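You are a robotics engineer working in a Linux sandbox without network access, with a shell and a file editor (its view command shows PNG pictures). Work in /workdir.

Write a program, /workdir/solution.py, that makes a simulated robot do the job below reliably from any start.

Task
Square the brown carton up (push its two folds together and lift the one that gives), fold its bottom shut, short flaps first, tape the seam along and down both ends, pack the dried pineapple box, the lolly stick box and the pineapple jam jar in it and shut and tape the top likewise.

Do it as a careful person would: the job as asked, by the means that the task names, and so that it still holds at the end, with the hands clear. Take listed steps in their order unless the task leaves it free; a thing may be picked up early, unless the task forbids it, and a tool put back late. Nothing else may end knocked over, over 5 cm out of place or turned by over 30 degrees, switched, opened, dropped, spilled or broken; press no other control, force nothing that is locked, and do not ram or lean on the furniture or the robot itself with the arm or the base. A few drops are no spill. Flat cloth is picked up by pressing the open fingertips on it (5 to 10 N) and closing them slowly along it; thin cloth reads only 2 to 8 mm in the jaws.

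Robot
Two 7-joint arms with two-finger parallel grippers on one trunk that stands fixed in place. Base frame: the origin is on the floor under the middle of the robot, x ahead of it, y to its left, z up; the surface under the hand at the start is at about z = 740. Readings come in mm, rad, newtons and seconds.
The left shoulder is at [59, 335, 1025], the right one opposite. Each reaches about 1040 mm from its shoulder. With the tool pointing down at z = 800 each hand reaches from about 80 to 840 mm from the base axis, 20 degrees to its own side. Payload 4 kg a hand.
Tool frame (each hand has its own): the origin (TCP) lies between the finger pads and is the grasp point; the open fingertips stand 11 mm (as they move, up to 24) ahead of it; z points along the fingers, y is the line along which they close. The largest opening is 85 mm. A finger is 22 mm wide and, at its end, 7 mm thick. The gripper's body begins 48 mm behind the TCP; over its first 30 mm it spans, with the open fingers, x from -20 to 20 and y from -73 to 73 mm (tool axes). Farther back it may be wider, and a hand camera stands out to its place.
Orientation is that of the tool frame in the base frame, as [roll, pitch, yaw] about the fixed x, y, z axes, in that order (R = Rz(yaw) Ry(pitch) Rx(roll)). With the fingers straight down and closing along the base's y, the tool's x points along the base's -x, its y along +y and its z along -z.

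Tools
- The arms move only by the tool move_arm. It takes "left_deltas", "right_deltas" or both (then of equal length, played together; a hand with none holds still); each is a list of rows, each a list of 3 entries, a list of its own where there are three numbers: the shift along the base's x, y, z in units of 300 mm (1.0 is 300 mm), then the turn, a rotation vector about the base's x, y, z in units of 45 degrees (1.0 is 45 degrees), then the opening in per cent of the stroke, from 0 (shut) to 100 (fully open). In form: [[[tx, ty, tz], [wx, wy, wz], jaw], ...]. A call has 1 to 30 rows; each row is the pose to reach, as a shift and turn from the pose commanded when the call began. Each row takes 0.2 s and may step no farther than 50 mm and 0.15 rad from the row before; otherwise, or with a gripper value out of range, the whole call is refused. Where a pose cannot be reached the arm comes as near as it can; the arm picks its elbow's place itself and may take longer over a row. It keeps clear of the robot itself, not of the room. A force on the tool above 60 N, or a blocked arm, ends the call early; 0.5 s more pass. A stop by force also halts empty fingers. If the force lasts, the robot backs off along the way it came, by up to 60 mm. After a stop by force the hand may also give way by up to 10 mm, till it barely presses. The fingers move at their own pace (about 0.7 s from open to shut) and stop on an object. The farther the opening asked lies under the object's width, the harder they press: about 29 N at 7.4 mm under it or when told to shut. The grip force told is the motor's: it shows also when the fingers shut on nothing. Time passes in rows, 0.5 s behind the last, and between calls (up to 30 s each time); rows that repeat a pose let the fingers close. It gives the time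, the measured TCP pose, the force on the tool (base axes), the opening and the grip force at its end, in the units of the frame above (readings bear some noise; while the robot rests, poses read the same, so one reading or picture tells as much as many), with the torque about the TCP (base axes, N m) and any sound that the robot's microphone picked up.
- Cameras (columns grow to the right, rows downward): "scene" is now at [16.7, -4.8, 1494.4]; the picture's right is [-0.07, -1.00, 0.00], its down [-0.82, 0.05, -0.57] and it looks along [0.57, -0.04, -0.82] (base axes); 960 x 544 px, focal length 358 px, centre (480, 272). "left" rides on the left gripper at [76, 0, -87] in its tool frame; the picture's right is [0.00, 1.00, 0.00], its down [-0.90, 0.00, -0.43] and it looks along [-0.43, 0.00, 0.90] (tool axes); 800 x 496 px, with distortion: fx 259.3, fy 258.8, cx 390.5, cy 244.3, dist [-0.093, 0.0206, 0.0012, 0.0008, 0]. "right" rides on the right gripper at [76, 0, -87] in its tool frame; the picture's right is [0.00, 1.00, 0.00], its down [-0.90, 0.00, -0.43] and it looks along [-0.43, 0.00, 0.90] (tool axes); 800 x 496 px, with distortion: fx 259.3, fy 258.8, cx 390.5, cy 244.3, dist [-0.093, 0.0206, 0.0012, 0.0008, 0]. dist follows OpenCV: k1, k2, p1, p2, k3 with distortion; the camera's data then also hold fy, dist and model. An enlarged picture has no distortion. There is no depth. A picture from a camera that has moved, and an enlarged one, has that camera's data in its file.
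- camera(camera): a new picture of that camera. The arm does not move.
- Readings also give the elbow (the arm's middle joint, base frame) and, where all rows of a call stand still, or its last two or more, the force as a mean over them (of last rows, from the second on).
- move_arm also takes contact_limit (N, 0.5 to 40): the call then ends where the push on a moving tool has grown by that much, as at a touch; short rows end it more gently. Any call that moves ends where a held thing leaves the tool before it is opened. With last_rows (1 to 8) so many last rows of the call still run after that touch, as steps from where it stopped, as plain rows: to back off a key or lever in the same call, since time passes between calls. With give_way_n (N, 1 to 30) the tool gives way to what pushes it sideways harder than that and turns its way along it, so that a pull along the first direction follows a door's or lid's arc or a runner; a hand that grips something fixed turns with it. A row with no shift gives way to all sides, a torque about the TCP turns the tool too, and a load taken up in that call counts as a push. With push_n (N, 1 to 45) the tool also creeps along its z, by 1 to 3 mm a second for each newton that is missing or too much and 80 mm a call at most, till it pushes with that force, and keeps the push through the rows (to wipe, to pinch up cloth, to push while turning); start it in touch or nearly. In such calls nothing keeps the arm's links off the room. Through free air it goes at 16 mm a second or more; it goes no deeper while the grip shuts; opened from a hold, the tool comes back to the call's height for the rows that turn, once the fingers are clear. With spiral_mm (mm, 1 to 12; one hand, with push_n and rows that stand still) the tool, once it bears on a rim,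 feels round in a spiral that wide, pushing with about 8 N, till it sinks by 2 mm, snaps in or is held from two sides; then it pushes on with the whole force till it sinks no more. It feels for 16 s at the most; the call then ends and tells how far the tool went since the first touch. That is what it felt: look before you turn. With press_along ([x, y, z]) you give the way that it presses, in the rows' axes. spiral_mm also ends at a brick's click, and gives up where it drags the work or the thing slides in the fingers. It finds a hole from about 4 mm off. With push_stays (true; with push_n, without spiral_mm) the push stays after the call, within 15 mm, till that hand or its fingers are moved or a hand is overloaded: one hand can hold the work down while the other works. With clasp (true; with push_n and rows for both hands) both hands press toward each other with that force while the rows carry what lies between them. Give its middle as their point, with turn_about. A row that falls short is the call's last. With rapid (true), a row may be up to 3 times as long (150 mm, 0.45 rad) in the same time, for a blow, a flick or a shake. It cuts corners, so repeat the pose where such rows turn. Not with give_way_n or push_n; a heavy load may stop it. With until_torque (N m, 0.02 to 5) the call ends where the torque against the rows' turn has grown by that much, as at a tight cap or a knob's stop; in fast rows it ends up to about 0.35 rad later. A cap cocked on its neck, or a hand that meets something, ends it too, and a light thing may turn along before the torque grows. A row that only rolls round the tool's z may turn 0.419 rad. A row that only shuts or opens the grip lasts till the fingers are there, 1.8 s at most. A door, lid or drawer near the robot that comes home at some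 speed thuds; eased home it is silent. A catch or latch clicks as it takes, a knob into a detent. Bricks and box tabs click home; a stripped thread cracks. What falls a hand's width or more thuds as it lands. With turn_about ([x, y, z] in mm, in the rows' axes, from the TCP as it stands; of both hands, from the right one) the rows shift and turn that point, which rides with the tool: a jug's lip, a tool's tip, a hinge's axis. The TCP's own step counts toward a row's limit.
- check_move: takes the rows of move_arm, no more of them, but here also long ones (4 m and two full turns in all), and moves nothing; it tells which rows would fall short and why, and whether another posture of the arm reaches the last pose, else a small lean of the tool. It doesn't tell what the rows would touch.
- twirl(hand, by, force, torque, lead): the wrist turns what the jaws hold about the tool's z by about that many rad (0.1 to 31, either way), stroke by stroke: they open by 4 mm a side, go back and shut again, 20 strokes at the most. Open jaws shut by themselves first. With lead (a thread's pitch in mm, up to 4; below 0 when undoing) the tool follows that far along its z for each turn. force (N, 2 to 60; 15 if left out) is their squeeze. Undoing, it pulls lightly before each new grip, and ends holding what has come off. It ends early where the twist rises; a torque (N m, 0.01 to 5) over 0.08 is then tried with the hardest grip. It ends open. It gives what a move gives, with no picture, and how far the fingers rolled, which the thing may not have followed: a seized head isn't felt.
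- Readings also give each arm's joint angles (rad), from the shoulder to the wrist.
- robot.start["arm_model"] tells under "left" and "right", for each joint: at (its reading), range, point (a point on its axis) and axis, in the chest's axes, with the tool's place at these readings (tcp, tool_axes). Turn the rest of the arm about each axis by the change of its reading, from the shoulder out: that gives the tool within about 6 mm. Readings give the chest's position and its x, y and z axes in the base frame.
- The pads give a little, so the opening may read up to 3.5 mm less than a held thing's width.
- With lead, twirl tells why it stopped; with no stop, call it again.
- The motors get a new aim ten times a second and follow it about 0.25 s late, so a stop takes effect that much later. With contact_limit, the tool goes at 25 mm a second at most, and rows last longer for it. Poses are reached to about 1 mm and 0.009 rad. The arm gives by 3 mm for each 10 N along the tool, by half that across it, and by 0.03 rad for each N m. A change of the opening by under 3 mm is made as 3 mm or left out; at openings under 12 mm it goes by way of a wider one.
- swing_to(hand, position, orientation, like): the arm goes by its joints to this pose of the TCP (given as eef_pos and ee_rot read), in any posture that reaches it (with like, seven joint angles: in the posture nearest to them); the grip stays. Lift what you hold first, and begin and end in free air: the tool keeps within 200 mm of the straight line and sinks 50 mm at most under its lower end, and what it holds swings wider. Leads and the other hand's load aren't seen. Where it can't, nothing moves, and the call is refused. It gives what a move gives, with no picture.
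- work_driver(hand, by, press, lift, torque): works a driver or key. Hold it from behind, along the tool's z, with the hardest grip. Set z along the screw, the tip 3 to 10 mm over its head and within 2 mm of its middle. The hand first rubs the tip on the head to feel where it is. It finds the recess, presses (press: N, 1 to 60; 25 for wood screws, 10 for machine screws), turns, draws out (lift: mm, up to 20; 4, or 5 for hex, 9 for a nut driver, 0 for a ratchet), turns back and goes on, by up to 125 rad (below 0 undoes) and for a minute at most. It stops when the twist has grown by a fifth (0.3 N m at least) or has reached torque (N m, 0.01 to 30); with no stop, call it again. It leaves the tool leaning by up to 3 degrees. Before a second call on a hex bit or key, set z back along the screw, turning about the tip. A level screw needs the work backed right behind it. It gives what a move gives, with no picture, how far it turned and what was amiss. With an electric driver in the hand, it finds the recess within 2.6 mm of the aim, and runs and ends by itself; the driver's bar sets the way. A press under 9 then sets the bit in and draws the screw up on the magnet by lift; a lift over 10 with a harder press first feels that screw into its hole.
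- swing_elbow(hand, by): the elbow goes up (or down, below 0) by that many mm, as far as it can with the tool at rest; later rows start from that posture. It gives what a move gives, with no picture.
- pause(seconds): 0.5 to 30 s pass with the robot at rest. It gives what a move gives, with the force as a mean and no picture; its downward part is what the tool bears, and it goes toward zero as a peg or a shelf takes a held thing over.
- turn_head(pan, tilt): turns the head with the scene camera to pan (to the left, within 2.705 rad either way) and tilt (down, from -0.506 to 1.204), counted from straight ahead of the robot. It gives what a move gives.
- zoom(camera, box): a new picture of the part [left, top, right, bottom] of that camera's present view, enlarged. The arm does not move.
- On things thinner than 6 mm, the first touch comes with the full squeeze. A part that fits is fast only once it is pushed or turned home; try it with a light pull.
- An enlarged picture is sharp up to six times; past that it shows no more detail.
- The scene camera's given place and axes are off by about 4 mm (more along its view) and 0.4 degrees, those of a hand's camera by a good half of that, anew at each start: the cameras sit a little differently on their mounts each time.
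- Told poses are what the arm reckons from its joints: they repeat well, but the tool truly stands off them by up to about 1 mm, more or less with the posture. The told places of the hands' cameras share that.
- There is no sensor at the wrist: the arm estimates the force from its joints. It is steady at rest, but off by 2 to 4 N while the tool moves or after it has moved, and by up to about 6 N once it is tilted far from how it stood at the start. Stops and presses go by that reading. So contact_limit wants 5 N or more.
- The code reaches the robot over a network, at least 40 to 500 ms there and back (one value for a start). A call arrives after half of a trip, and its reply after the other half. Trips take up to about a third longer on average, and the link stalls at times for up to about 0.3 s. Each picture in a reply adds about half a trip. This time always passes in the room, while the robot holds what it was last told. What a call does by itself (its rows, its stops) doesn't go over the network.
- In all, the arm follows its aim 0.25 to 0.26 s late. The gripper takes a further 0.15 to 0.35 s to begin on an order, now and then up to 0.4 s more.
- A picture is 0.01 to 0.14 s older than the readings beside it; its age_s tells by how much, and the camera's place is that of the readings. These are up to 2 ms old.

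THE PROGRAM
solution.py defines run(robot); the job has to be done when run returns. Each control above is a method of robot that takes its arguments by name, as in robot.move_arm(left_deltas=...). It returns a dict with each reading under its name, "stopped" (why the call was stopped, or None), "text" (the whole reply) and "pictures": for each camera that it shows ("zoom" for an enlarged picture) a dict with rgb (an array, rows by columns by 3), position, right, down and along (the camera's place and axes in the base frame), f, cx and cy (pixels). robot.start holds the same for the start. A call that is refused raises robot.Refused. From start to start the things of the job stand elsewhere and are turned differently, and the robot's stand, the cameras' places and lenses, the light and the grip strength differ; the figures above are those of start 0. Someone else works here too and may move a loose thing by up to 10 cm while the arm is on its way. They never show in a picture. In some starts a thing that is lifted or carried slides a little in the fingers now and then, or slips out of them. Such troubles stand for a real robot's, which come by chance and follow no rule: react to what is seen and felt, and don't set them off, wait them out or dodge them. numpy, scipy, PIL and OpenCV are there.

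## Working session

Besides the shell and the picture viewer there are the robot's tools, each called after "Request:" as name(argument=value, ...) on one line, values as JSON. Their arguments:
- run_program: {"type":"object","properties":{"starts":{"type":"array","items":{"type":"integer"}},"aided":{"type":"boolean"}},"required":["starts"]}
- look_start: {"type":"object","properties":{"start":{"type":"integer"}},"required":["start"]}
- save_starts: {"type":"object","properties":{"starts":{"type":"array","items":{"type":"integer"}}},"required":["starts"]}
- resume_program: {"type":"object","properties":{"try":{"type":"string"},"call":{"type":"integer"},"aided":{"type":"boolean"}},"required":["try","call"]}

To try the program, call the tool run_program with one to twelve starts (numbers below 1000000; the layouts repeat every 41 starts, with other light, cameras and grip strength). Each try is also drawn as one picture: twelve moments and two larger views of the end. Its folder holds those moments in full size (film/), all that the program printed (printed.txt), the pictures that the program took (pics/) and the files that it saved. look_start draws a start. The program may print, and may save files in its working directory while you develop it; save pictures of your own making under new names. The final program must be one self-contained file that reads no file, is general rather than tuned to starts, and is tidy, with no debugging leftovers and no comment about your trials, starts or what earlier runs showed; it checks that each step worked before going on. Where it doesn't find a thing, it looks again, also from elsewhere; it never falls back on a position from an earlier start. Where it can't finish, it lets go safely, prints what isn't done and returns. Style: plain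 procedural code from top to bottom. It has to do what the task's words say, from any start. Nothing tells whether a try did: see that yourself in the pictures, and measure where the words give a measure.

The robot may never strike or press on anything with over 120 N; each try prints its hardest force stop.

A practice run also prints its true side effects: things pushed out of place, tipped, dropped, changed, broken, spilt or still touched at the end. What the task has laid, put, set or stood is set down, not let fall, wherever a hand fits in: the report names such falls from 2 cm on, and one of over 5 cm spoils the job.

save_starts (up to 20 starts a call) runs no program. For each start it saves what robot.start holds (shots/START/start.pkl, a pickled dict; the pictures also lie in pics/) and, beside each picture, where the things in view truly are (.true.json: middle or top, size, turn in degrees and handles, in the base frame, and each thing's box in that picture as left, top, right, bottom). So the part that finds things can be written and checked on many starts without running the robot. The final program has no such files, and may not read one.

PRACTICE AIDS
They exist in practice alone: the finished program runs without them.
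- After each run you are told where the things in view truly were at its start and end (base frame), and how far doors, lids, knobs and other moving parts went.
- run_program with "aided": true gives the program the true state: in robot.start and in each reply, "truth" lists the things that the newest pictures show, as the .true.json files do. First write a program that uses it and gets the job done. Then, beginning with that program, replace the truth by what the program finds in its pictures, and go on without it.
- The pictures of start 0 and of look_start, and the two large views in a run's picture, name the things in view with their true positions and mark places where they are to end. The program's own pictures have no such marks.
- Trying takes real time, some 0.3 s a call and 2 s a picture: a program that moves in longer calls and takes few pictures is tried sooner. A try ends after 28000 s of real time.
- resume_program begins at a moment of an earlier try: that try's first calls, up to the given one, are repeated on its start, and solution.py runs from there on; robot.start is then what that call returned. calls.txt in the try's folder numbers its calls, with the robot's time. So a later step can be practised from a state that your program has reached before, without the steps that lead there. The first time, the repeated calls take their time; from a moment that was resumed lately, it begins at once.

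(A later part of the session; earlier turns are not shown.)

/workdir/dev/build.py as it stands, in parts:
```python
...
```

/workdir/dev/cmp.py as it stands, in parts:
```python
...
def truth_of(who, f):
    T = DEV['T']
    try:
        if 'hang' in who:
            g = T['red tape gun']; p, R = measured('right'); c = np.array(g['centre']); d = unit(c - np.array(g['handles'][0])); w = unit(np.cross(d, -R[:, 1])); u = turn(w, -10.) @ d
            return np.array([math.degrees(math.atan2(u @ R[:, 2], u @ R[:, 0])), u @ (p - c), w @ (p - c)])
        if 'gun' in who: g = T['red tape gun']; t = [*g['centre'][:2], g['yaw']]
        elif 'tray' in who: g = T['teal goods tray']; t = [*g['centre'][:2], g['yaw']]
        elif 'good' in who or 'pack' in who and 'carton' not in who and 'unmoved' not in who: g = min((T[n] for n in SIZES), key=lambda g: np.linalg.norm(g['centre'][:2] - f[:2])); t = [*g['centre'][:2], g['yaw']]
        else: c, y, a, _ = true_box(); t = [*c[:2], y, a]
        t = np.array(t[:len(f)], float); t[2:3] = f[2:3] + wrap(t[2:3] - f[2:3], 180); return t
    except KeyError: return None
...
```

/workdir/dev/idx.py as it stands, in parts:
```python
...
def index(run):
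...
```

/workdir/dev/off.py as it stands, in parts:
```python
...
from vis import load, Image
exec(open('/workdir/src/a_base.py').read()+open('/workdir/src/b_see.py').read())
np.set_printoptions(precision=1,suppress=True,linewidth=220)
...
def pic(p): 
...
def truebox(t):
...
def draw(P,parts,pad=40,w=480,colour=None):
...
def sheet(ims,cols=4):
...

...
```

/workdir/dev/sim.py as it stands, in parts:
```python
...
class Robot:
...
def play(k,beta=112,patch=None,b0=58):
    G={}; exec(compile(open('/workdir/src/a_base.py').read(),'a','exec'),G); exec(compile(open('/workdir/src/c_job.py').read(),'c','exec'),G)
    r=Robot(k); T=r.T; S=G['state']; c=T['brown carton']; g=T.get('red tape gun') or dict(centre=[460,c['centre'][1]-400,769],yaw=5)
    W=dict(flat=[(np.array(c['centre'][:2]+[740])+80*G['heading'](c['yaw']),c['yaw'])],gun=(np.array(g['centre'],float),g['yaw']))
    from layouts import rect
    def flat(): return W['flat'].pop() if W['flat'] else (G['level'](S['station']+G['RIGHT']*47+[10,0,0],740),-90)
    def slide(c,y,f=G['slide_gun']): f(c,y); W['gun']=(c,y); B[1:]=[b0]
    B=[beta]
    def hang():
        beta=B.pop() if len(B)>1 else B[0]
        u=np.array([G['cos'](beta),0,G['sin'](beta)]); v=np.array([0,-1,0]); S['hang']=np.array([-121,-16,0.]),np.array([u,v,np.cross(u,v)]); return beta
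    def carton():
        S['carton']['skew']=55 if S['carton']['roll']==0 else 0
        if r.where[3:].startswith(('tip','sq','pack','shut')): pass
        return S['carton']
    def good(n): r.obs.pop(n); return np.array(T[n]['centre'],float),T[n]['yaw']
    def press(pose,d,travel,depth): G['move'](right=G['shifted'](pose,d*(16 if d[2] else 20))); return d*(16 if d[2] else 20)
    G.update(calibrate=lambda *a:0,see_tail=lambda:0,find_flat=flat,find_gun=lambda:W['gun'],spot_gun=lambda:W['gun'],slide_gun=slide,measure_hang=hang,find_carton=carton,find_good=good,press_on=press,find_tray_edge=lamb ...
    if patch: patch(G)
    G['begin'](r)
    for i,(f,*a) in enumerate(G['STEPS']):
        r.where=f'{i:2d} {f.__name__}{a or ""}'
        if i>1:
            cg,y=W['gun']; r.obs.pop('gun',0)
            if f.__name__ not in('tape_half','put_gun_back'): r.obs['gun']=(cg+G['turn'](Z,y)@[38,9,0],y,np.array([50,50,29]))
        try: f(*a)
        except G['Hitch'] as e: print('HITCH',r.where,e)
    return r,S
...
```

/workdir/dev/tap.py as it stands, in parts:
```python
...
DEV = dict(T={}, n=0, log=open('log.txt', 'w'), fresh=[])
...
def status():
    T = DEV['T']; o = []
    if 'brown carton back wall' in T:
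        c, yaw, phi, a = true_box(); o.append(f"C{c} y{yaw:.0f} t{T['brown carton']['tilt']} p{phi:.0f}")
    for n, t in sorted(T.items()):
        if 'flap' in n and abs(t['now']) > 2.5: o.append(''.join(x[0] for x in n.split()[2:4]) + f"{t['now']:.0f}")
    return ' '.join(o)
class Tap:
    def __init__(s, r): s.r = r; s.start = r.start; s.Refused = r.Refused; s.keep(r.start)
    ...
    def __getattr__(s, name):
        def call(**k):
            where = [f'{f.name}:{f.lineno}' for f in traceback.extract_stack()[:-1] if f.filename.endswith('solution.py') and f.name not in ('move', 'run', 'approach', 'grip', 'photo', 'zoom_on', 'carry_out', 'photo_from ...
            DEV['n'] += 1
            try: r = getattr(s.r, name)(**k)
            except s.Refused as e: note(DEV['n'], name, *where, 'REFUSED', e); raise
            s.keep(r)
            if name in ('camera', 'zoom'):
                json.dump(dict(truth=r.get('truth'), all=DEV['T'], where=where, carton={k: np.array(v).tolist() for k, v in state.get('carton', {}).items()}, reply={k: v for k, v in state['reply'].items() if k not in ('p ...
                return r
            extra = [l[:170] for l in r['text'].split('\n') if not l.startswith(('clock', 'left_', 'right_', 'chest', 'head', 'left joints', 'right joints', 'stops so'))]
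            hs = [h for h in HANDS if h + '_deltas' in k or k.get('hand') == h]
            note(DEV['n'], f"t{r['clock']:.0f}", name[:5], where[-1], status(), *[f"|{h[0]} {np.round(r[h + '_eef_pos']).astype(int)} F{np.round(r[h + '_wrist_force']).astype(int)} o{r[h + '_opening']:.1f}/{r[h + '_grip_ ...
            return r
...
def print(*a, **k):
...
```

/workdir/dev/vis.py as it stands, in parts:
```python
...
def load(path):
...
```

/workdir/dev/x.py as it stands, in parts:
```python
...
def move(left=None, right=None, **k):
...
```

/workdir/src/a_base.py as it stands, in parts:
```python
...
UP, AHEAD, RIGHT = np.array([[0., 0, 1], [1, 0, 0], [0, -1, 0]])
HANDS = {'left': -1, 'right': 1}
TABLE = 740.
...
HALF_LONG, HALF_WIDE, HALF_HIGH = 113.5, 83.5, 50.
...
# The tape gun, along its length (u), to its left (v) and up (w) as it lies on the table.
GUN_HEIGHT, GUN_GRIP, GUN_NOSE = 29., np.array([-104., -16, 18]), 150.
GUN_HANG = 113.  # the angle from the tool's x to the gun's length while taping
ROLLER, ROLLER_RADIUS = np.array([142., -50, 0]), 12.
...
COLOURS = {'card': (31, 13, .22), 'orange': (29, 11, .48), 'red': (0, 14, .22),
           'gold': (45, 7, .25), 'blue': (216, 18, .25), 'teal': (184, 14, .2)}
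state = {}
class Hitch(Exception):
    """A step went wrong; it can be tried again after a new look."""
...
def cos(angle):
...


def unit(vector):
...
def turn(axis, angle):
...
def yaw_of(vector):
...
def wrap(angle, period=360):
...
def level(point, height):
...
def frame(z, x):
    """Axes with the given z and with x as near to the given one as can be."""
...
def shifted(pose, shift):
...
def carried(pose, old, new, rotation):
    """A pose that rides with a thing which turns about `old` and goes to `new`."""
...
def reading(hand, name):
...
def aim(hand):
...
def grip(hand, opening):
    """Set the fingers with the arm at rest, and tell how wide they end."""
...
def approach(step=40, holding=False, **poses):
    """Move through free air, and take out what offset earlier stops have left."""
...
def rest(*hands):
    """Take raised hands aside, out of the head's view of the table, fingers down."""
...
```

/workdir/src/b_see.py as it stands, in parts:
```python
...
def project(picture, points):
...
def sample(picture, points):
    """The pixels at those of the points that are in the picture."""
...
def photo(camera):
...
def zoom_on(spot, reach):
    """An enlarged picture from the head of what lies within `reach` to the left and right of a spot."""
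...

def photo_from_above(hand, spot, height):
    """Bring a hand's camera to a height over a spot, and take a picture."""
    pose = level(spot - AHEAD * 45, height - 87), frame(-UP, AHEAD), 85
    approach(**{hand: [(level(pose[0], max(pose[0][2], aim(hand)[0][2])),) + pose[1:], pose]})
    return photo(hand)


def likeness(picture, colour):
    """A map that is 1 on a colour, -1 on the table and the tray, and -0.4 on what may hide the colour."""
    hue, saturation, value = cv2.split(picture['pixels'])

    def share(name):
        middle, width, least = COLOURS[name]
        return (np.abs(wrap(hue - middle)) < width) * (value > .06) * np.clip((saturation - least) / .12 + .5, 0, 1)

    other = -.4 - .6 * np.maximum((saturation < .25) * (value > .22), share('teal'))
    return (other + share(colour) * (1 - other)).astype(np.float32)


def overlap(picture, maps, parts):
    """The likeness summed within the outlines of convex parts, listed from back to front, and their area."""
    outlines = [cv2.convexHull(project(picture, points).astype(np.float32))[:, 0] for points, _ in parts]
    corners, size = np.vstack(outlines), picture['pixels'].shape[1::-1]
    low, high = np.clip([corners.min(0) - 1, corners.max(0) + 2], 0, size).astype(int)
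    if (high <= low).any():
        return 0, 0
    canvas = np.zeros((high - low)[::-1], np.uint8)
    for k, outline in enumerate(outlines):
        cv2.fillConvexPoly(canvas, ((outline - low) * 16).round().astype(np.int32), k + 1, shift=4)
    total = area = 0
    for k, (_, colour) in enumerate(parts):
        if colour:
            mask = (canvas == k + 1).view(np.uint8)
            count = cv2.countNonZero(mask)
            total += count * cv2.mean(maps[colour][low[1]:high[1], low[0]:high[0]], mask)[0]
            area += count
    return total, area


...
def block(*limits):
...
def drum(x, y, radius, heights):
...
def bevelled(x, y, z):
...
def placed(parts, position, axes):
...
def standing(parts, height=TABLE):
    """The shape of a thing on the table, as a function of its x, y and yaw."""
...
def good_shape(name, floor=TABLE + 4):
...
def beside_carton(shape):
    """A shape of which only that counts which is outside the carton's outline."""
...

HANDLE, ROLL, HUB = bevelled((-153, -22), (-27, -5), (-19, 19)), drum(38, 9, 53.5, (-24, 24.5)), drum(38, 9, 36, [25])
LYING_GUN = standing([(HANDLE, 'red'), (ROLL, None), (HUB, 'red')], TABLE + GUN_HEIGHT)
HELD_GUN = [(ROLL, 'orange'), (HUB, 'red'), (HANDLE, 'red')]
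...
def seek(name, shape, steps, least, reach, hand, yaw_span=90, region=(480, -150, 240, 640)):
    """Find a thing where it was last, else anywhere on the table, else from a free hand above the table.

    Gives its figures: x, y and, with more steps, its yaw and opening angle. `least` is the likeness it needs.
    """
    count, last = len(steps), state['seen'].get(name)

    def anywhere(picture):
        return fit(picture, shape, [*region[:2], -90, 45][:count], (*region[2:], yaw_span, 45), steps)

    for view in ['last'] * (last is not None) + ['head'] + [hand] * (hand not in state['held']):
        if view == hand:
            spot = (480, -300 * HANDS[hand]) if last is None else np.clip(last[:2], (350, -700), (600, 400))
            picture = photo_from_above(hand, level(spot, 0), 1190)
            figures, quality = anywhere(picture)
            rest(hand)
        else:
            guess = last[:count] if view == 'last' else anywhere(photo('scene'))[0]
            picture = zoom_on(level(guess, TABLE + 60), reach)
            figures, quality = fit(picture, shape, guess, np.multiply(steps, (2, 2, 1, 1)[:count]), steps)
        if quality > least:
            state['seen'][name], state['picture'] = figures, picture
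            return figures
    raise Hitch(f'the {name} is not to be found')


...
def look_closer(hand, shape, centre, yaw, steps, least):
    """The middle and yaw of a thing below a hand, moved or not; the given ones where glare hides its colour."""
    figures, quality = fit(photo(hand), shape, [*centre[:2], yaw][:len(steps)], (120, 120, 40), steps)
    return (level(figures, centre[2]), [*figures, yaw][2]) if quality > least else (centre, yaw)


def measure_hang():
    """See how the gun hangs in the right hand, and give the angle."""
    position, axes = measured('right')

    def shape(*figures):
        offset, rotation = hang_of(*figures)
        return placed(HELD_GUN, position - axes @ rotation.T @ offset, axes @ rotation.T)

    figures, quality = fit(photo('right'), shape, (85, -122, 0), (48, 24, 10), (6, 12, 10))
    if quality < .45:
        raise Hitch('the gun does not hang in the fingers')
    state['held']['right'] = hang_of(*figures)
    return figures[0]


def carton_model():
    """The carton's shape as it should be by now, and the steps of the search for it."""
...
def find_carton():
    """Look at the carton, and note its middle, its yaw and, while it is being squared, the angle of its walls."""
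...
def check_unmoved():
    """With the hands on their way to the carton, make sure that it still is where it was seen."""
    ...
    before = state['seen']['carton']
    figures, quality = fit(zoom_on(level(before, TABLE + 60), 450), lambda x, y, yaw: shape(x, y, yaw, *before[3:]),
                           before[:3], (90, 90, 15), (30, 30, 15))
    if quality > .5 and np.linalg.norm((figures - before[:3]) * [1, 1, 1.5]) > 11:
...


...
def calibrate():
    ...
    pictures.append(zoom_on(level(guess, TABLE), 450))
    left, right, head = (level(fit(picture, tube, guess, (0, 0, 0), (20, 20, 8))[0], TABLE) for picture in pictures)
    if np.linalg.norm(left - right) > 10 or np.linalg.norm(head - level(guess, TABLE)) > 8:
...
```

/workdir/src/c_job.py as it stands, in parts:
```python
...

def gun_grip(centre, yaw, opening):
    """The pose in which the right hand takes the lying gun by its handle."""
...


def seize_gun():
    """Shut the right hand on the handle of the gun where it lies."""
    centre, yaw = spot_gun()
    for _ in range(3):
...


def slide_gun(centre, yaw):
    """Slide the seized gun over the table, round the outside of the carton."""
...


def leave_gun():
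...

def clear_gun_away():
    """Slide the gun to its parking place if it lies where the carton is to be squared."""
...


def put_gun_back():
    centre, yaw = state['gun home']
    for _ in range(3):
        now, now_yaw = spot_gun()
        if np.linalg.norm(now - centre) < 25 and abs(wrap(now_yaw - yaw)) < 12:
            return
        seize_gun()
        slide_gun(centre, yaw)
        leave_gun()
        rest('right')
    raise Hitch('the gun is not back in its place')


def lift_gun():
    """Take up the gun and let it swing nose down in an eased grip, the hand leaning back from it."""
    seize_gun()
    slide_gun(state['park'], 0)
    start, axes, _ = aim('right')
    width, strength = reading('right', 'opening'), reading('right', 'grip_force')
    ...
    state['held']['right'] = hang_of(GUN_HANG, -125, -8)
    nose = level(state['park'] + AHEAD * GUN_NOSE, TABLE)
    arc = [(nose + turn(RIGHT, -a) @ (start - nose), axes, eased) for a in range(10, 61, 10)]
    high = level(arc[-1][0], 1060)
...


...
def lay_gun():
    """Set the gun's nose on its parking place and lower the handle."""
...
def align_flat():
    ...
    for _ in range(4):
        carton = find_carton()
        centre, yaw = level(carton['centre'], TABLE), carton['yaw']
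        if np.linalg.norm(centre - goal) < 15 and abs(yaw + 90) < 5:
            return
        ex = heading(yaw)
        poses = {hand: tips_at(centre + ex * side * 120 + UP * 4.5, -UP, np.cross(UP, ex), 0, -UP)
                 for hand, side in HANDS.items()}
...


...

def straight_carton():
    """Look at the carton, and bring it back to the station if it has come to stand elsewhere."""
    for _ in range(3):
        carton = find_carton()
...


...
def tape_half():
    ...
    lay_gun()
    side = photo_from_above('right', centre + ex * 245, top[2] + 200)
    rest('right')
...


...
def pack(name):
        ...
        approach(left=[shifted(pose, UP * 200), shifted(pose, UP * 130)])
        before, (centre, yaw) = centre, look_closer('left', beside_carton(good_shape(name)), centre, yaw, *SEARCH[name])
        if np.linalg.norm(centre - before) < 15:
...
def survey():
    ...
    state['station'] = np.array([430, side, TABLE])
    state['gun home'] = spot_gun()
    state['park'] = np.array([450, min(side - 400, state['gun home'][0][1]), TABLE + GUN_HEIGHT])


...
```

View /tmp/m.png

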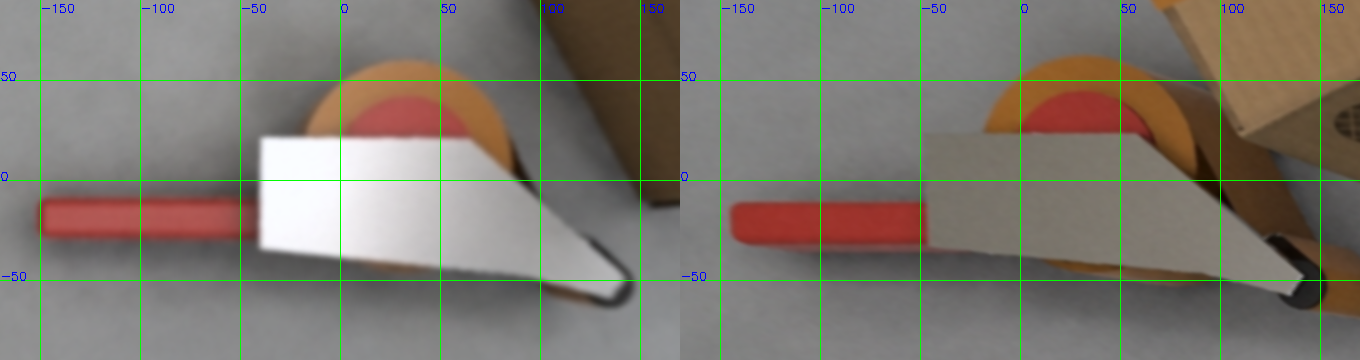

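```bash
cd /workdir && cp -r src src_ctx7a && cat > dev/ed.py <<'E'
class F:
    def __init__(s,p): s.p='/workdir/src/'+p; s.t=open(s.p).read()
    def rep(s,a,n,c=1):
        assert s.t.count(a)==c,(a,s.t.count(a)); s.t=s.t.replace(a,n)
    def fn(s,name,new):
        i=s.t.index('\ndef '+name+'(')+1; import re
        m=re.search(r'\n\n\n(?=\S)',s.t[i:]); j=i+m.start() if m else len(s.t)-1
        s.t=s.t[:i]+new.strip('\n')+s.t[j:] if new.strip() else s.t[:i]+s.t[j+3:]
    def save(s): open(s.p,'w').write(s.t)
A,B,C=F('a_base.py'),F('b_see.py'),F('c_job.py')
def save(): A.save();B.save();C.save()
E
python3 - <<'E'
exec(open('dev/ed.py').read())
A.rep("GUN_HEIGHT, GUN_GRIP, GUN_NOSE = 29., np.array([-104., -16, 18]), 150.","GUN_HEIGHT, GUN_GRIP, GUN_NOSE = 29., np.array([-104., -16, 0]), 150.")
B.fn('beside_carton','')
B.fn('likeness','''
def outline(picture, points):
    return cv2.convexHull(project(picture, points).astype(np.float32))[:, 0]


def likeness(picture, colour):
    """A map that is 1 on a colour, -1 on the table and the tray, and -0.4 on what may hide the colour.

    Card in the shade looks orange, so the map of that colour is 0 on the carton.
    """
    hue, saturation, value = cv2.split(picture['pixels'])

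    def share(name):
        middle, width, least = COLOURS[name]
        return (np.abs(wrap(hue - middle)) < width) * (value > .06) * np.clip((saturation - least) / .12 + .5, 0, 1)

    other = -.4 - .6 * np.maximum((saturation < .25) * (value > .22), share('teal'))
    shares = (other + share(colour) * (1 - other)).astype(np.float32)
    if colour == 'orange':
        (points, _), = carton_model()[0](*state['seen']['carton'][:3])
        cv2.fillConvexPoly(shares, outline(picture, points).astype(np.int32), 0)
    return shares
''')
B.fn('overlap','''
def overlap(picture, maps, parts):
    """The likeness summed within the outlines of convex parts, listed from back to front, and their area."""
    outlines = [outline(picture, points) for points, _ in parts]
    corners, size = np.vstack(outlines), picture['pixels'].shape[1::-1]
    low, high = np.clip([corners.min(0) - 1, corners.max(0) + 2], 0, size).astype(int)
    sums = np.zeros(2)
    if (high <= low).any():
        return sums
    canvas = np.zeros((high - low)[::-1], np.uint8)
    for k, corners in enumerate(outlines):
        cv2.fillConvexPoly(canvas, ((corners - low) * 16).round().astype(np.int32), k + 1, shift=4)
    for k, (_, colour) in enumerate(parts):
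        if colour:
            mask = (canvas == k + 1).view(np.uint8)
            mean = cv2.mean(maps[colour][low[1]:high[1], low[0]:high[0]], mask)[0]
            sums += cv2.countNonZero(mask) * np.array([mean, 1])
    return sums
''')
B.fn('fit','''
def fit(views, guess, spans, steps):
    """Search round a guess for the figures with which a shape lies best on its colours.

    `views` are pairs of a picture and the shape in it. Gives the figures and the mean
    likeness within the shape, or -1 if much of it is out of view.
    """
    maps = [{colour: likeness(picture, colour) for colour in {colour for _, colour in shape(*guess)} if colour}
            for picture, shape in views]

    def sums(figures):
        return np.array([overlap(picture, colours, shape(*figures)) for (picture, shape), colours in zip(views, maps)])

    def misfit(figures):
        return -weights @ sums(figures)[:, 0]

    weights = 1 / np.maximum(sums(guess)[:, 1], 100)
    ranges = [middle + step * np.arange(-(span // step), span // step + 1)
              for middle, span, step in zip(guess, spans, steps)]
    best = np.array(min(itertools.product(*ranges), key=misfit), float)
    for scale in (.6, -.25, .1):
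        simplex = best + np.vstack([np.zeros(len(best)), np.diag(steps) * scale])
        best = minimize(misfit, best, method='Nelder-Mead',
                        options=dict(initial_simplex=simplex, xatol=.1, fatol=np.inf)).x
    total, area = weights @ sums(best)
    picture, shape = views[0]
    points = np.vstack([points for points, _ in shape(*best)])
    return best, total / area if area and len(sample(picture, points)) > .6 * len(points) else -1
''')
B.rep("fit(picture, shape, [*region","fit([(picture, shape)], [*region")
B.rep("fit(picture, shape, guess, np.multiply","fit([(picture, shape)], guess, np.multiply")
B.rep("fit(photo(hand), shape,","fit([(photo(hand), shape)],")
B.rep("fit(photo('right'), shape,","fit([(photo('right'), shape)],")
B.rep("""    figures, quality = fit(zoom_on(level(before, TABLE + 60), 450), lambda x, y, yaw: shape(x, y, yaw, *before[3:]),
                           before[:3], (90, 90, 15), (30, 30, 15))""","""    view = zoom_on(level(before, TABLE + 60), 450), lambda x, y, yaw: shape(x, y, yaw, *before[3:])
    figures, quality = fit([view], before[:3], (90, 90, 15), (30, 30, 15))""")
B.rep("    left, right, head = (level(fit(picture, tube, guess, (0, 0, 0), (20, 20, 8))[0], TABLE) for picture in pictures)",
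"    left, right, head = (level(fit([(picture, tube)], guess, (0, 0, 0), (20, 20, 8))[0], TABLE) for picture in pictures)")
B.rep("beside_carton(good_shape(name))","good_shape(name)"); C.rep("beside_carton(good_shape(name))","good_shape(name)")
B.rep("""HANDLE, ROLL, HUB = bevelled((-153, -22), (-27, -5), (-19, 19)), drum(38, 9, 53.5, (-24, 24.5)), drum(38, 9, 36, [25])
""","""def attitude(yaw, pitch=0, roll=0):
    return turn(UP, yaw) @ turn(RIGHT, pitch) @ turn(AHEAD, roll)


def red_bar(x, y, z, yaw, pitch=0):
    return placed([(drum(0, 0, 15, (-60, 60))[:, ::-1], 'red')], np.array([x, y, z]), attitude(yaw, pitch))


def fallen_gun(eye):
    \"\"\"The shape of the gun as seen from a point, as a function of the place of its grip and its attitude.\"\"\"
    def shape(x, y, z, *angles):
        axes = attitude(*angles)
        centre = np.array([x, y, z]) - axes @ GUN_GRIP
        return placed(WHOLE_GUN if (eye - centre) @ axes[:, 2] > 0 else WHOLE_GUN[::-1], centre, axes)
    return shape


HANDLE, ROLL, HUB = bevelled((-153, -22), (-27, -5), (-19, 19)), drum(38, 9, 53.5, (-24, 24.5)), drum(38, 9, 36, [25])
PLATE = np.array([[u, v, -28] for u, v in ((-40, 23), (67, 23), (146, -49), (138, -57), (-40, -33))])
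WHOLE_GUN = [(PLATE, None), (HUB * [1, 1, -1], 'red'), (HANDLE, 'red'), (drum(*ROLLER[:2], 12, (-24, 24)), 'orange'),
             (ROLL, 'orange'), (HUB, 'red')]
""")
B.fn('photo_from_above','''
def photo_from_above(hand, spot, height):
    """Bring a hand's camera to a height over a spot, or as near as the arm reaches, and take a picture."""
    shoulder = np.array([59., -335 * HANDS[hand], 0])
    way = level(spot - AHEAD * 45 - shoulder, 0)
    pose = level(shoulder + unit(way) * np.clip(np.linalg.norm(way), 280, 590), height - 87), frame(-UP, AHEAD), 85
    approach(**{hand: [(level(pose[0], max(pose[0][2], aim(hand)[0][2])),) + pose[1:], pose]})
    return photo(hand)
''')
B.rep("    for view in ['last'] * (last is not None) + ['head'] + [hand] * (hand not in state['held']):",
      "    for view in ['last'] * (last is not None) + ['head'] + [hand] * (hand in HANDS and hand not in state['held']):")
B.rep("""            spot = (480, -300 * HANDS[hand]) if last is None else np.clip(last[:2], (350, -700), (600, 400))
            picture = photo_from_above(hand, level(spot, 0), 1190)""","""            picture = photo_from_above(hand, level((620, -300 * HANDS[hand]) if last is None else last, 0), 1190)""")
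B.fn('spot_gun','''
def spot_fallen_gun():
    """Find the gun's handle, look at it from above as well, and try on it all the ways the gun may lie."""
    state['seen'].pop('gun', None)
    x, y, yaw = seek('gun', lambda x, y, yaw: red_bar(x, y, TABLE + 35, yaw), (25, 25, 20), .4, 400, 'right')
    pictures = [photo_from_above('right', np.array([x + 40, y, 0]), 1150), state['picture']]
    bar = fit([(picture, red_bar) for picture in pictures], (x - 60, y, TABLE + 110, yaw, 0),
              (120, 80, 90, 0, 25), (20, 20, 30, 15, 25))[0]
    views = [(picture, fallen_gun(picture['position'])) for picture in pictures]
    figures, quality = max((fit(views, (*bar[:3], bar[3] + end, bar[4] * cos(end), roll), [0] * 6, (15, 15, 15, 10, 10, 35))
                            for end in (0, 180) for roll in (0, 90, 180, 270)), key=lambda result: result[1])
    if quality < .3:
        raise Hitch('it is not clear how the gun lies')
    axes = attitude(*figures[3:])
    return figures[:3] - axes @ GUN_GRIP, axes


def spot_gun():
    """The gun's middle and axes."""
    try:
        figures = seek('gun', LYING_GUN, (25, 25, 20), .6, 400, None, 180)
    except Hitch:
        return spot_fallen_gun()
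    return level(figures, TABLE + GUN_HEIGHT), attitude(figures[2])
''')
save()
E
cat > /tmp/t3.py <<'E'
exec(open('/workdir/dev/off.py').read())
def test(run,ks):
    I=index(run); R=[i for i,x in enumerate(I) if 'right' in x[0]]
    for k in ks:
        i=R[k]; t=I[i][1]; g=t['all']['red tape gun']; c,y,a=truebox(t)
        state.update(carton=dict(roll=90,shut=1,flaps=90,angle=90),seen={'carton':np.array([c[0],c[1],y,90])},held={})
        Z=[pic(p) for p,_ in I[i-3:i] if 'zoom' in p]; S=pic(I[i-2][0]); H=pic(I[i][0])
        G=globals(); G['photo']=lambda c:S; G['zoom_on']=lambda s,r:min(Z,key=lambda P:np.linalg.norm(project(P,s)-np.array(P['pixels'].shape[1::-1])/2)); G['photo_from_above']=lambda *a:H; G['rest']=lambda h:0
        t0=time.process_time(); cen,ax=spot_fallen_gun()
        print(run,cen-g['centre'],'handle',cen+ax@[-94,-16,0]-g['handles'][0],'w',ax[:,2].round(2).tolist(),round(time.process_time()-t0,1))
        for P in (H,state['picture']): ims.append(draw(P,placed(WHOLE_GUN,cen,ax),w=380))
_f=fit
def fit(*a):
    r=_f(*a)
    if V: print('   ',r[0],round(r[1],2))
    return r
ims=[];V=1
test('054_start100',[-1]);test('053_start100',[-1]);test('052_start30',[-1]); sheet(ims,4)
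E
python3 /tmp/t3.py
```

```text
    [ 722.4 -374.  -173.7] 1.0
    [ 717.9 -370.9 -169.3] 1.0
    [ 558.5 -365.7  799.5 -155.6  -39.3] -1
    [ 644.1 -231.2  742.3 -136.5  -73.7  137.5] 0.14
    [ 669.6 -341.   832.9 -167.8  -25.3   97.9] 0.51
    [ 623.1 -328.4  850.7 -202.5  -68.3   61.7] 0.24
    [ 670.6 -341.6  835.4 -167.2  -26.2   99.5] 0.47
    [ 549.5 -374.4  801.7   28.7   34.5  -31.3] -1
    [ 559.9 -351.5  765.8   40.1    7.1  141.2] -1
    [ 564.6 -375.2  823.8   35.6   14.1  181.6] -1
    [ 548.2 -367.6  784.9   22.6   41.9  325.5] -1
054_start100 [ 1.6 -8.1 -2.3] handle [ 0.8 -4.9 -0.4] w [-0.15, 0.98, -0.12] 4.5
    [ 478.8 -572.   -59.2] 0.16
    [ 488.8 -591.7  -58. ] 0.12
    [ 477.2 -575.3  -62. ] 0.48
    [ 478.6 -571.   714.9  -62.6   -4. ] 0.84
    [ 466.2 -541.4  638.4  -57.6  -56.4  163.2] -0.06
    [ 447.8 -491.   329.9  -41.9  -29.3  170.2] 0.25
    [ 478.5 -568.9  724.9  -62.    -1.4  191.4] -0.13
    [ 468.9 -548.4  716.8  -65.1  -77.6  274.1] -0.03
    [ 459.2 -529.1  602.5  164.3  -91.5  -39.7] -0.05
    [ 524.6 -619.9  228.6  122.4   56.1   87.1] 0.02
    [ 479.7 -571.6  722.2  116.    10.6  172.3] 0.73
    [ 490.1 -589.3  730.9  125.   -59.   266.3] -0.06
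053_start100 [ -0.7   6.9 -23.5] handle [ -3.6   8.3 -36.9] w [0.04, 0.22, -0.97] 4.7
    [ 529.9 -601.   -49.8] 0.09
    [ 534.8 -603.8  -46.3] 0.0
    [ 504.9 -581.7  -47.1] 0.55
    [ 509.4 -579.5  747.8  -48.9   21. ] 0.75
    [ 531.6 -598.9  763.1  -34.4   15.6    7.7] -1
    [ 577.  -600.5  599.2    0.7   -1.6   93.6] -1
    [ 516.6 -568.5  645.4  -42.8  -27.2  212.1] 0.04
    [ 596.9 -605.4  520.6   10.    47.3  193.8] -1
    [ 491.4 -557.9  762.9  152.  -103.6  117.1] -0.09
    [ 563.4 -588.6  464.7  124.9  -50.4   79.9] 0.27
    [ 514.8 -584.7  745.7  133.4    7.7  181.7] 0.84
    [ 541.5 -589.7  613.9  128.4  -36.2  217.8] 0.11
052_start30 [-6.4  5.3 -7.8] handle [ -6.    5.6 -14. ] w [-0.11, 0.08, -0.99] 4.8
```

View /tmp/m.png

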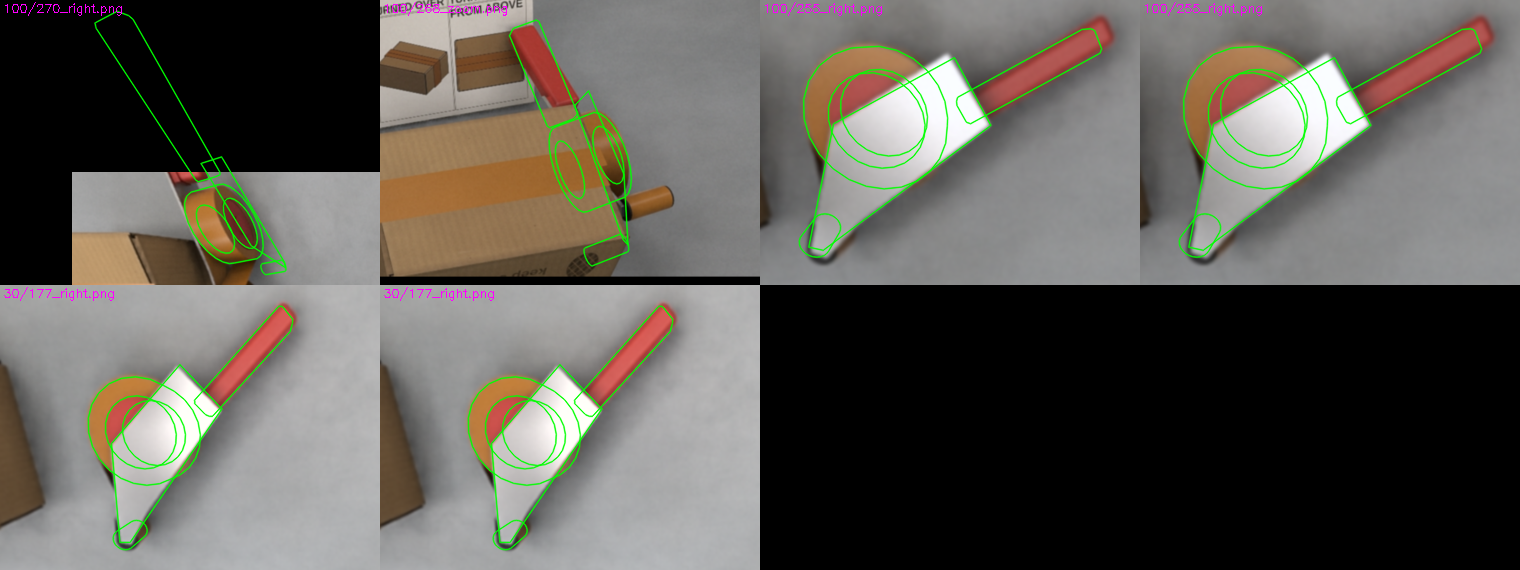

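```bash
cd /workdir && python3 - <<'E'
exec(open('dev/ed.py').read())
B.fn('fit','''
def fit(views, guesses, spans, steps):
    """Search round one or more guesses for the figures with which a shape lies best on its colours.

    `views` are pairs of a picture and the shape in it. Gives the figures and the mean
    likeness within the shape, or -1 if much of it is out of the first picture.
    """
    guesses = np.atleast_2d(guesses)
    maps = [{colour: likeness(picture, colour) for colour in {colour for _, colour in shape(*guesses[0])} if colour}
            for picture, shape in views]
    weights = np.array([(picture['position'][2] - TABLE) / picture['f'] for picture, _ in views]) ** 2

    def sums(figures):
        return weights @ [overlap(picture, colours, shape(*figures)) for (picture, shape), colours in zip(views, maps)]

    def misfit(figures):
        return -sums(figures)[0]

    def descend(guess):
        ranges = [middle + step * np.arange(-(span // step), span // step + 1)
                  for middle, span, step in zip(guess, spans, steps)]
        figures = np.array(min(itertools.product(*ranges), key=misfit), float)
        for scale in (.6, -.25, .1):
            simplex = figures + np.vstack([np.zeros(len(figures)), np.diag(steps) * scale])
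            figures = minimize(misfit, figures, method='Nelder-Mead',
                               options=dict(initial_simplex=simplex, xatol=.1, fatol=np.inf)).x
        return figures

    best = min(map(descend, guesses), key=misfit)
    total, area = sums(best)
    picture, shape = views[0]
    points = np.vstack([points for points, _ in shape(*best)])
    return best, total / area if area and len(sample(picture, points)) > .6 * len(points) else -1
''')
B.fn('red_bar','''
def resting_gun(x, y, floor, *angles):
    """The middle and the axes of the gun, from the place of its grip, the height it rests on and its attitude."""
    axes = attitude(*angles)
    return level([x, y, 0] - axes @ GUN_GRIP, max(floor, TABLE) - (GUN_HULL @ axes[2]).min()), axes
''')
B.fn('fallen_gun','''
def fallen_gun(eye):
    """The shape of the resting gun as it is seen from a point."""
    def shape(*figures):
        centre, axes = resting_gun(*figures)
        return placed(WHOLE_GUN if (eye - centre) @ axes[:, 2] > 0 else WHOLE_GUN[::-1], centre, axes)
    return shape
''')
B.rep("""             (ROLL, 'orange'), (HUB, 'red')]
""","""             (ROLL, 'orange'), (HUB, 'red')]
GUN_HULL = np.vstack([points for points, _ in WHOLE_GUN] + [drum(38, 9, 12, [GUN_HEIGHT])])
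RED_BAR = standing([(block((-55, 55), (-9, 9), (-9, 9)), 'red')], TABLE + GUN_HEIGHT)
""")
B.fn('spot_fallen_gun','''
def spot_fallen_gun():
    """Find the gun's handle, look at it from above as well, and try on it all the ways the gun may lie."""
    state['seen'].pop('gun', None)
    x, y, yaw = seek('gun', RED_BAR, (20, 20, 20), .5, 400, 'right')
    pictures = [photo_from_above('right', np.array([x + 40, y, 0]), 1150), state['picture']]
    ray = np.array([x, y, TABLE + GUN_HEIGHT]) - pictures[1]['position']
    guesses = [(*([x, y] + ray[:2] / ray[2] * (floor + 15 - TABLE)), floor, yaw + end, 0, roll)
               for floor in (TABLE, state['carton']['centre'][2] + HALF_HIGH)
               for end in (0, 180) for roll in (0, 90, 180, 270)]
    figures, quality = fit([(picture, fallen_gun(picture['position'])) for picture in pictures],
                           guesses, (45, 30, 0, 0, 15, 0), (15, 15, 5, 10, 15, 30))
    if quality < .3:
        raise Hitch('it is not clear how the gun lies')
    return resting_gun(*figures)
''')
save()
E
sed -i "s/angle=90),seen/angle=90,centre=c),seen/" /tmp/t3.py; python3 /tmp/t3.py
```

```text
    [ 715.2 -375.1 -163. ] 0.99
    [ 716.2 -375.5 -164.8] 1.0
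    [ 670.2 -342.   743.5 -171.7   -2.9  -90.6] 0.73
054_start100 [-0.9 -4.8  3.1] handle [ 0.3 -5.4 -0.3] w [0.15, -0.99, -0.01] 6.1
    [ 487.3 -589.2  -61. ] 0.54
    [ 486.1 -586.   -62.5] 0.5
    [ 484.4 -584.1  742.   117.2    2.5  175.4] 0.72
053_start100 [ 1.2 -4.4  2.6] handle [ 0.9 -4.2  3.3] w [0.05, 0.07, -1.0] 6.2
    [ 527.8 -595.8  -43.8] 0.48
    [ 530.9 -602.8  -43.7] 0.46
    [ 511.1 -582.2  -46.6] 0.99
    [ 516.1 -589.   739.8  133.     1.7  180.7] 0.84
052_start30 [-5.1  2.   1.4] handle [-4.7  1.3  4.8] w [-0.03, 0.01, -1.0] 7.7
```

View /tmp/m.png

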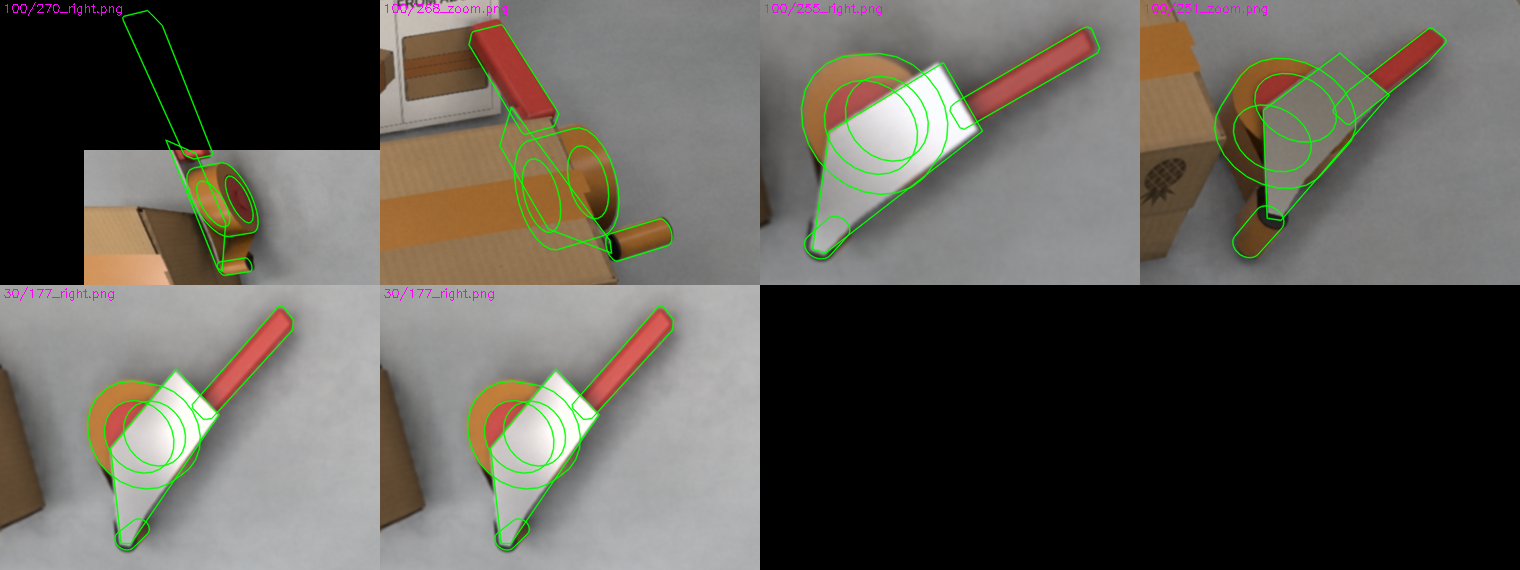

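```bash
cd /workdir && python3 - <<'E'
exec(open('dev/ed.py').read())
B.fn('spot_fallen_gun','''
def spot_fallen_gun():
    """Find the gun's handle, look at it from above as well, and try on it all the ways the gun may lie."""
    state['seen'].pop('gun', None)
    guess = seek('gun', RED_BAR, (20, 20, 20), .25, 400, 'right')
    pictures = [photo_from_above('right', level(guess, 0) + AHEAD * 40, 1150), state['picture']]
    x, y, yaw = fit([(pictures[0], RED_BAR)], guess, (160, 160, 90), (20, 20, 20))[0]
    ray = np.array([x, y, TABLE + GUN_HEIGHT]) - pictures[0]['position']
    guesses = [(*([x, y] + ray[:2] / ray[2] * (floor - TABLE)), floor, yaw + end, 0, roll)
               for floor in (TABLE, state['carton']['centre'][2] + HALF_HIGH)
               for end in (0, 180) for roll in (0, 90, 180, 270)]
    figures, quality = fit([(picture, fallen_gun(picture['position'])) for picture in pictures],
                           guesses, (30, 30, 0, 0, 15, 0), (15, 15, 5, 10, 15, 30))
    if quality < .3:
        raise Hitch('it is not clear how the gun lies')
    return resting_gun(*figures)
''')
C.fn('gun_grip','''
def side_up(axes):
    """1 if the gun lies with its hub up, -1 if with its plate up, and 0 if it stands on an edge."""
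    return round(.7 * axes[2, 2])


def gun_grip(centre, axes, opening):
    """The pose in which the right hand takes the gun by its handle.

    The hand's x runs to the nose of a gun with its hub up, and the other way if its plate is up,
    as far as the wrist allows.
    """
    side = side_up(axes)
    x = axes[:, 0] * (side or 1)
    x = -x if abs(yaw_of(x)) > 90 + 30 * abs(side) else x
    z = -frame(x, UP)[:, 0]
    return centre + axes @ GUN_GRIP - z * (18 if side else 4), frame(z, x), opening
''')
C.fn('seize_gun','''
def seize_gun(centre, axes):
    """Shut the right hand on the handle of the gun where it was spotted; gives its middle and axes."""
    for _ in range(3 if axes[2, 2] == 1 else 0):
        approach(right=shifted(gun_grip(centre, axes, 60), axes[:, 0] * 45 + UP * 150))
        before, (centre, yaw) = centre, look_closer('right', LYING_GUN, centre, yaw_of(axes[:, 0]), (20, 20, 13), .6)
        axes = attitude(yaw)
        if np.linalg.norm(centre - before) < 20:
            break
    pose = gun_grip(centre, axes, 60 if side_up(axes) else 75)
    above = [shifted(pose, pose[1][:, 2] * -height) for height in (150, 55)]
    approach(right=above, step=25)
    if move(right=pose, step=8, touch=12) and aim('right')[0][2] > pose[0][2] + 5:
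        raise Hitch('the fingers met the gun on their way down')
    if not 18 < grip('right', 0) < 44:
        raise Hitch("the gun's handle is not between the fingers")
    if not state['gun taken']:
        state.update({'gun home': (centre, axes), 'gun taken': True})
    return centre, axes
''')
C.fn('slide_gun','''
def slide_gun(centre, goal, yaw):
    """Slide the seized gun's middle to a goal, round the outside of the carton, and turn the hand to a yaw."""
    pose, goal = aim('right'), level(goal, centre[2])
    angle = yaw - yaw_of(pose[1][:, 0])
    ends = [spot + RIGHT * (spot[1] - min(centre[1], goal[1])) for spot in (centre, goal)]
    way = [(ends[0], 0)] + [(ends[1], angle * t) for t in np.linspace(0, 1, 2 + int(abs(angle) / 30))] + [(goal, angle)]
    move(right=[carried(pose, centre, spot, turn(UP, a)) for spot, a in way], step=15, twist=3, holding=True)
    state['seen']['gun'] = np.array([goal[0], goal[1], yaw])
''')
C.fn('clear_gun_away','''
def tip_gun_over(toward):
    """Lean the seized gun, which stands on an edge, until it falls flat toward a side."""
    pose = level(aim('right')[0], TABLE + 75), frame(-UP, AHEAD), 0
    foot = level(pose[0] + toward * GUN_HEIGHT, TABLE)
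    move(right=[carried(pose, foot, foot, turn(np.cross(UP, toward), a)) for a in (0, 15, 30, 45)], step=8, twist=3)
    grip('right', 85)
    move(right=shifted(aim('right'), aim('right')[1][:, 2] * -70), step=10)


def clear_gun_away():
    """Bring the gun to lie at its parking place with its hub up, if it has fallen or lies in the carton's way."""
    for _ in range(5):
        centre, axes = spot_gun()
        if side_up(axes) > 0 and axes[0, 0] > .6 and centre[1] < state['park'][1] + 20:
            return
        centre, axes = seize_gun(centre, axes)
        hand = aim('right')[1]
        side, yaw = side_up(axes) if reading('right', 'opening') < 30 else 0, yaw_of(hand[:, 0])
        backward = side * axes[:, 0] @ hand[:, 0] < 0
        slide_gun(centre, state['park'] + AHEAD * 50, math.copysign(100, yaw) if backward else 0)
        if not side:
            tip_gun_over(RIGHT * np.sign(axes[:, 2] @ hand[:, 1]))
        else:
            flat = level(aim('right')[0], TABLE + GUN_HEIGHT + 14), frame(-UP, aim('right')[1][:, 0]), 0
            move(right=flat, step=8, twist=4, touch=12)
        if side < 0 and not backward:
            hang_gun(side)
            lay_gun()
        else:
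            leave_gun()
        rest('right')
    raise Hitch('the gun does not come to lie at its parking place')
''')
C.fn('put_gun_back','''
def put_gun_back():
    find_carton()
    clear_gun_away()
    home, home_axes = state['gun home']
    for _ in range(3):
        centre, axes = spot_gun()
        if np.linalg.norm(centre - home) < 25 and axes[:, 0] @ home_axes[:, 0] > cos(12):
            return
        slide_gun(seize_gun(centre, axes)[0], home, yaw_of(home_axes[:, 0]))
        leave_gun()
        rest('right')
    raise Hitch('the gun is not back in its place')
''')
C.rep('''def lift_gun():
    """Take up the gun and let it swing nose down in an eased grip, the hand leaning back from it."""
    seize_gun()
    slide_gun(state['park'], 0)
    start, axes, _ = aim('right')''','''def hang_gun(side):
    """Lift the seized gun and let it swing nose down in an eased grip, the hand leaning back from it."""
    start, axes, _ = aim('right')''')
C.rep("""    nose = level(state['park'] + AHEAD * GUN_NOSE, TABLE)
    arc = [(nose + turn(RIGHT, -a) @ (start - nose)""","""    nose = level(start + AHEAD * side * (GUN_NOSE - GUN_GRIP[0]), TABLE)
    arc = [(nose + turn(RIGHT, -side * a) @ (start - nose)""")
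C.rep("""    straight_carton()
    lift_gun()
""","""    find_carton()
    clear_gun_away()
    straight_carton()
    slide_gun(seize_gun(*spot_gun())[0], state['park'], 0)
    hang_gun(1)
""")
C.rep("""    state['gun home'] = spot_gun()
""","""    find_carton()
    state['gun home'] = spot_gun()
""")
save()
E
sed -i "s/g = T\['red tape gun'\]; t = \[\*g\['centre'\]\[:2\], g\['yaw'\]\]/g = T['red tape gun']; t = [*g['centre'][:2], g['yaw']] if len(f) < 4 else [*g['handles'][0][:2], 740, g['yaw'], 0, g['tilt']]/; s/t\[2:3\] = f\[2:3\] + wrap(t\[2:3\] - f\[2:3\], 180); return t/t[2:3] = f[2:3] + wrap(t[2:3] - f[2:3], 180) if len(f) < 5 else 740; return t/" dev/cmp.py
python3 - <<'E'
s=open('/workdir/dev/tap.py').read()
s=s.replace("    return ' '.join(o)\n","    g = T.get('red tape gun')\n    if g and 'red tape gun' in DEV['fresh'] and DEV.get('gun'): o = [f\"G{np.round(g['centre']).astype(int)} y{g['yaw']:.0f} t{g['tilt']}\"] + o[:1]\n    return ' '.join(o)\n")
s=s.replace("            DEV['n'] += 1\n","            DEV['n'] += 1; DEV['gun'] = 'gun' in where[-1]\n")
open('/workdir/dev/tap.py','w').write(s)
E
cat > dev/resave.py <<'E'
"resave.py TRY STEP CALL: make a state for resuming at CALL (arms at rest), redoing STEP"
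import sys,pickle,glob,json,numpy as np
from scipy.spatial.transform import Rotation
t=sys.argv[1].split('_'); d=glob.glob(f'/workdir/runs/{int(t[0]):03d}_start{t[1]}')[0]; k,n=int(sys.argv[2]),int(sys.argv[3])
import os,shutil
if not os.path.exists(f'{d}/state{k}.orig'): shutil.copy(f'{d}/state{k}.pkl',f'{d}/state{k}.orig')
s=pickle.load(open(f'{d}/state{k}.orig','rb')); j=json.load(open(f'{d}/t{n+1:03d}.json')); r=j['reply']
s['reply'].update(r); s['n']=n; s['T']=j['all']; s['carton'].update({a:(np.array(b) if isinstance(b,list) else b) for a,b in j['carton'].items()})
s['aim']={h:(np.array(r[h+'_eef_pos'],float),Rotation.from_euler('xyz',r[h+'_ee_rot']).as_matrix(),min(85,r[h+'_opening'])) for h in('left','right')}
if 'tape gun' in s['seen']: s['seen']['gun']=s['seen'].pop('tape gun')
if np.ndim(s['gun home'][1])==0: s['gun home']=(s['gun home'][0],Rotation.from_euler('z',s['gun home'][1],degrees=True).as_matrix())
pickle.dump(s,open(f'{d}/state{k}.pkl','wb'))
E
python3 dev/resave.py 52_30 5 106 && python3 dev/build.py see 5 5 52_30
```

```text
resume 052_start30 call 106
```

```bash
cd /workdir && sed -i "s/tip_gun_over(RIGHT \* np.sign/tip_gun_over(-RIGHT * np.sign/" src/c_job.py && python3 dev/build.py see 5 5 52_30
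```

```text
resume 052_start30 call 106
```

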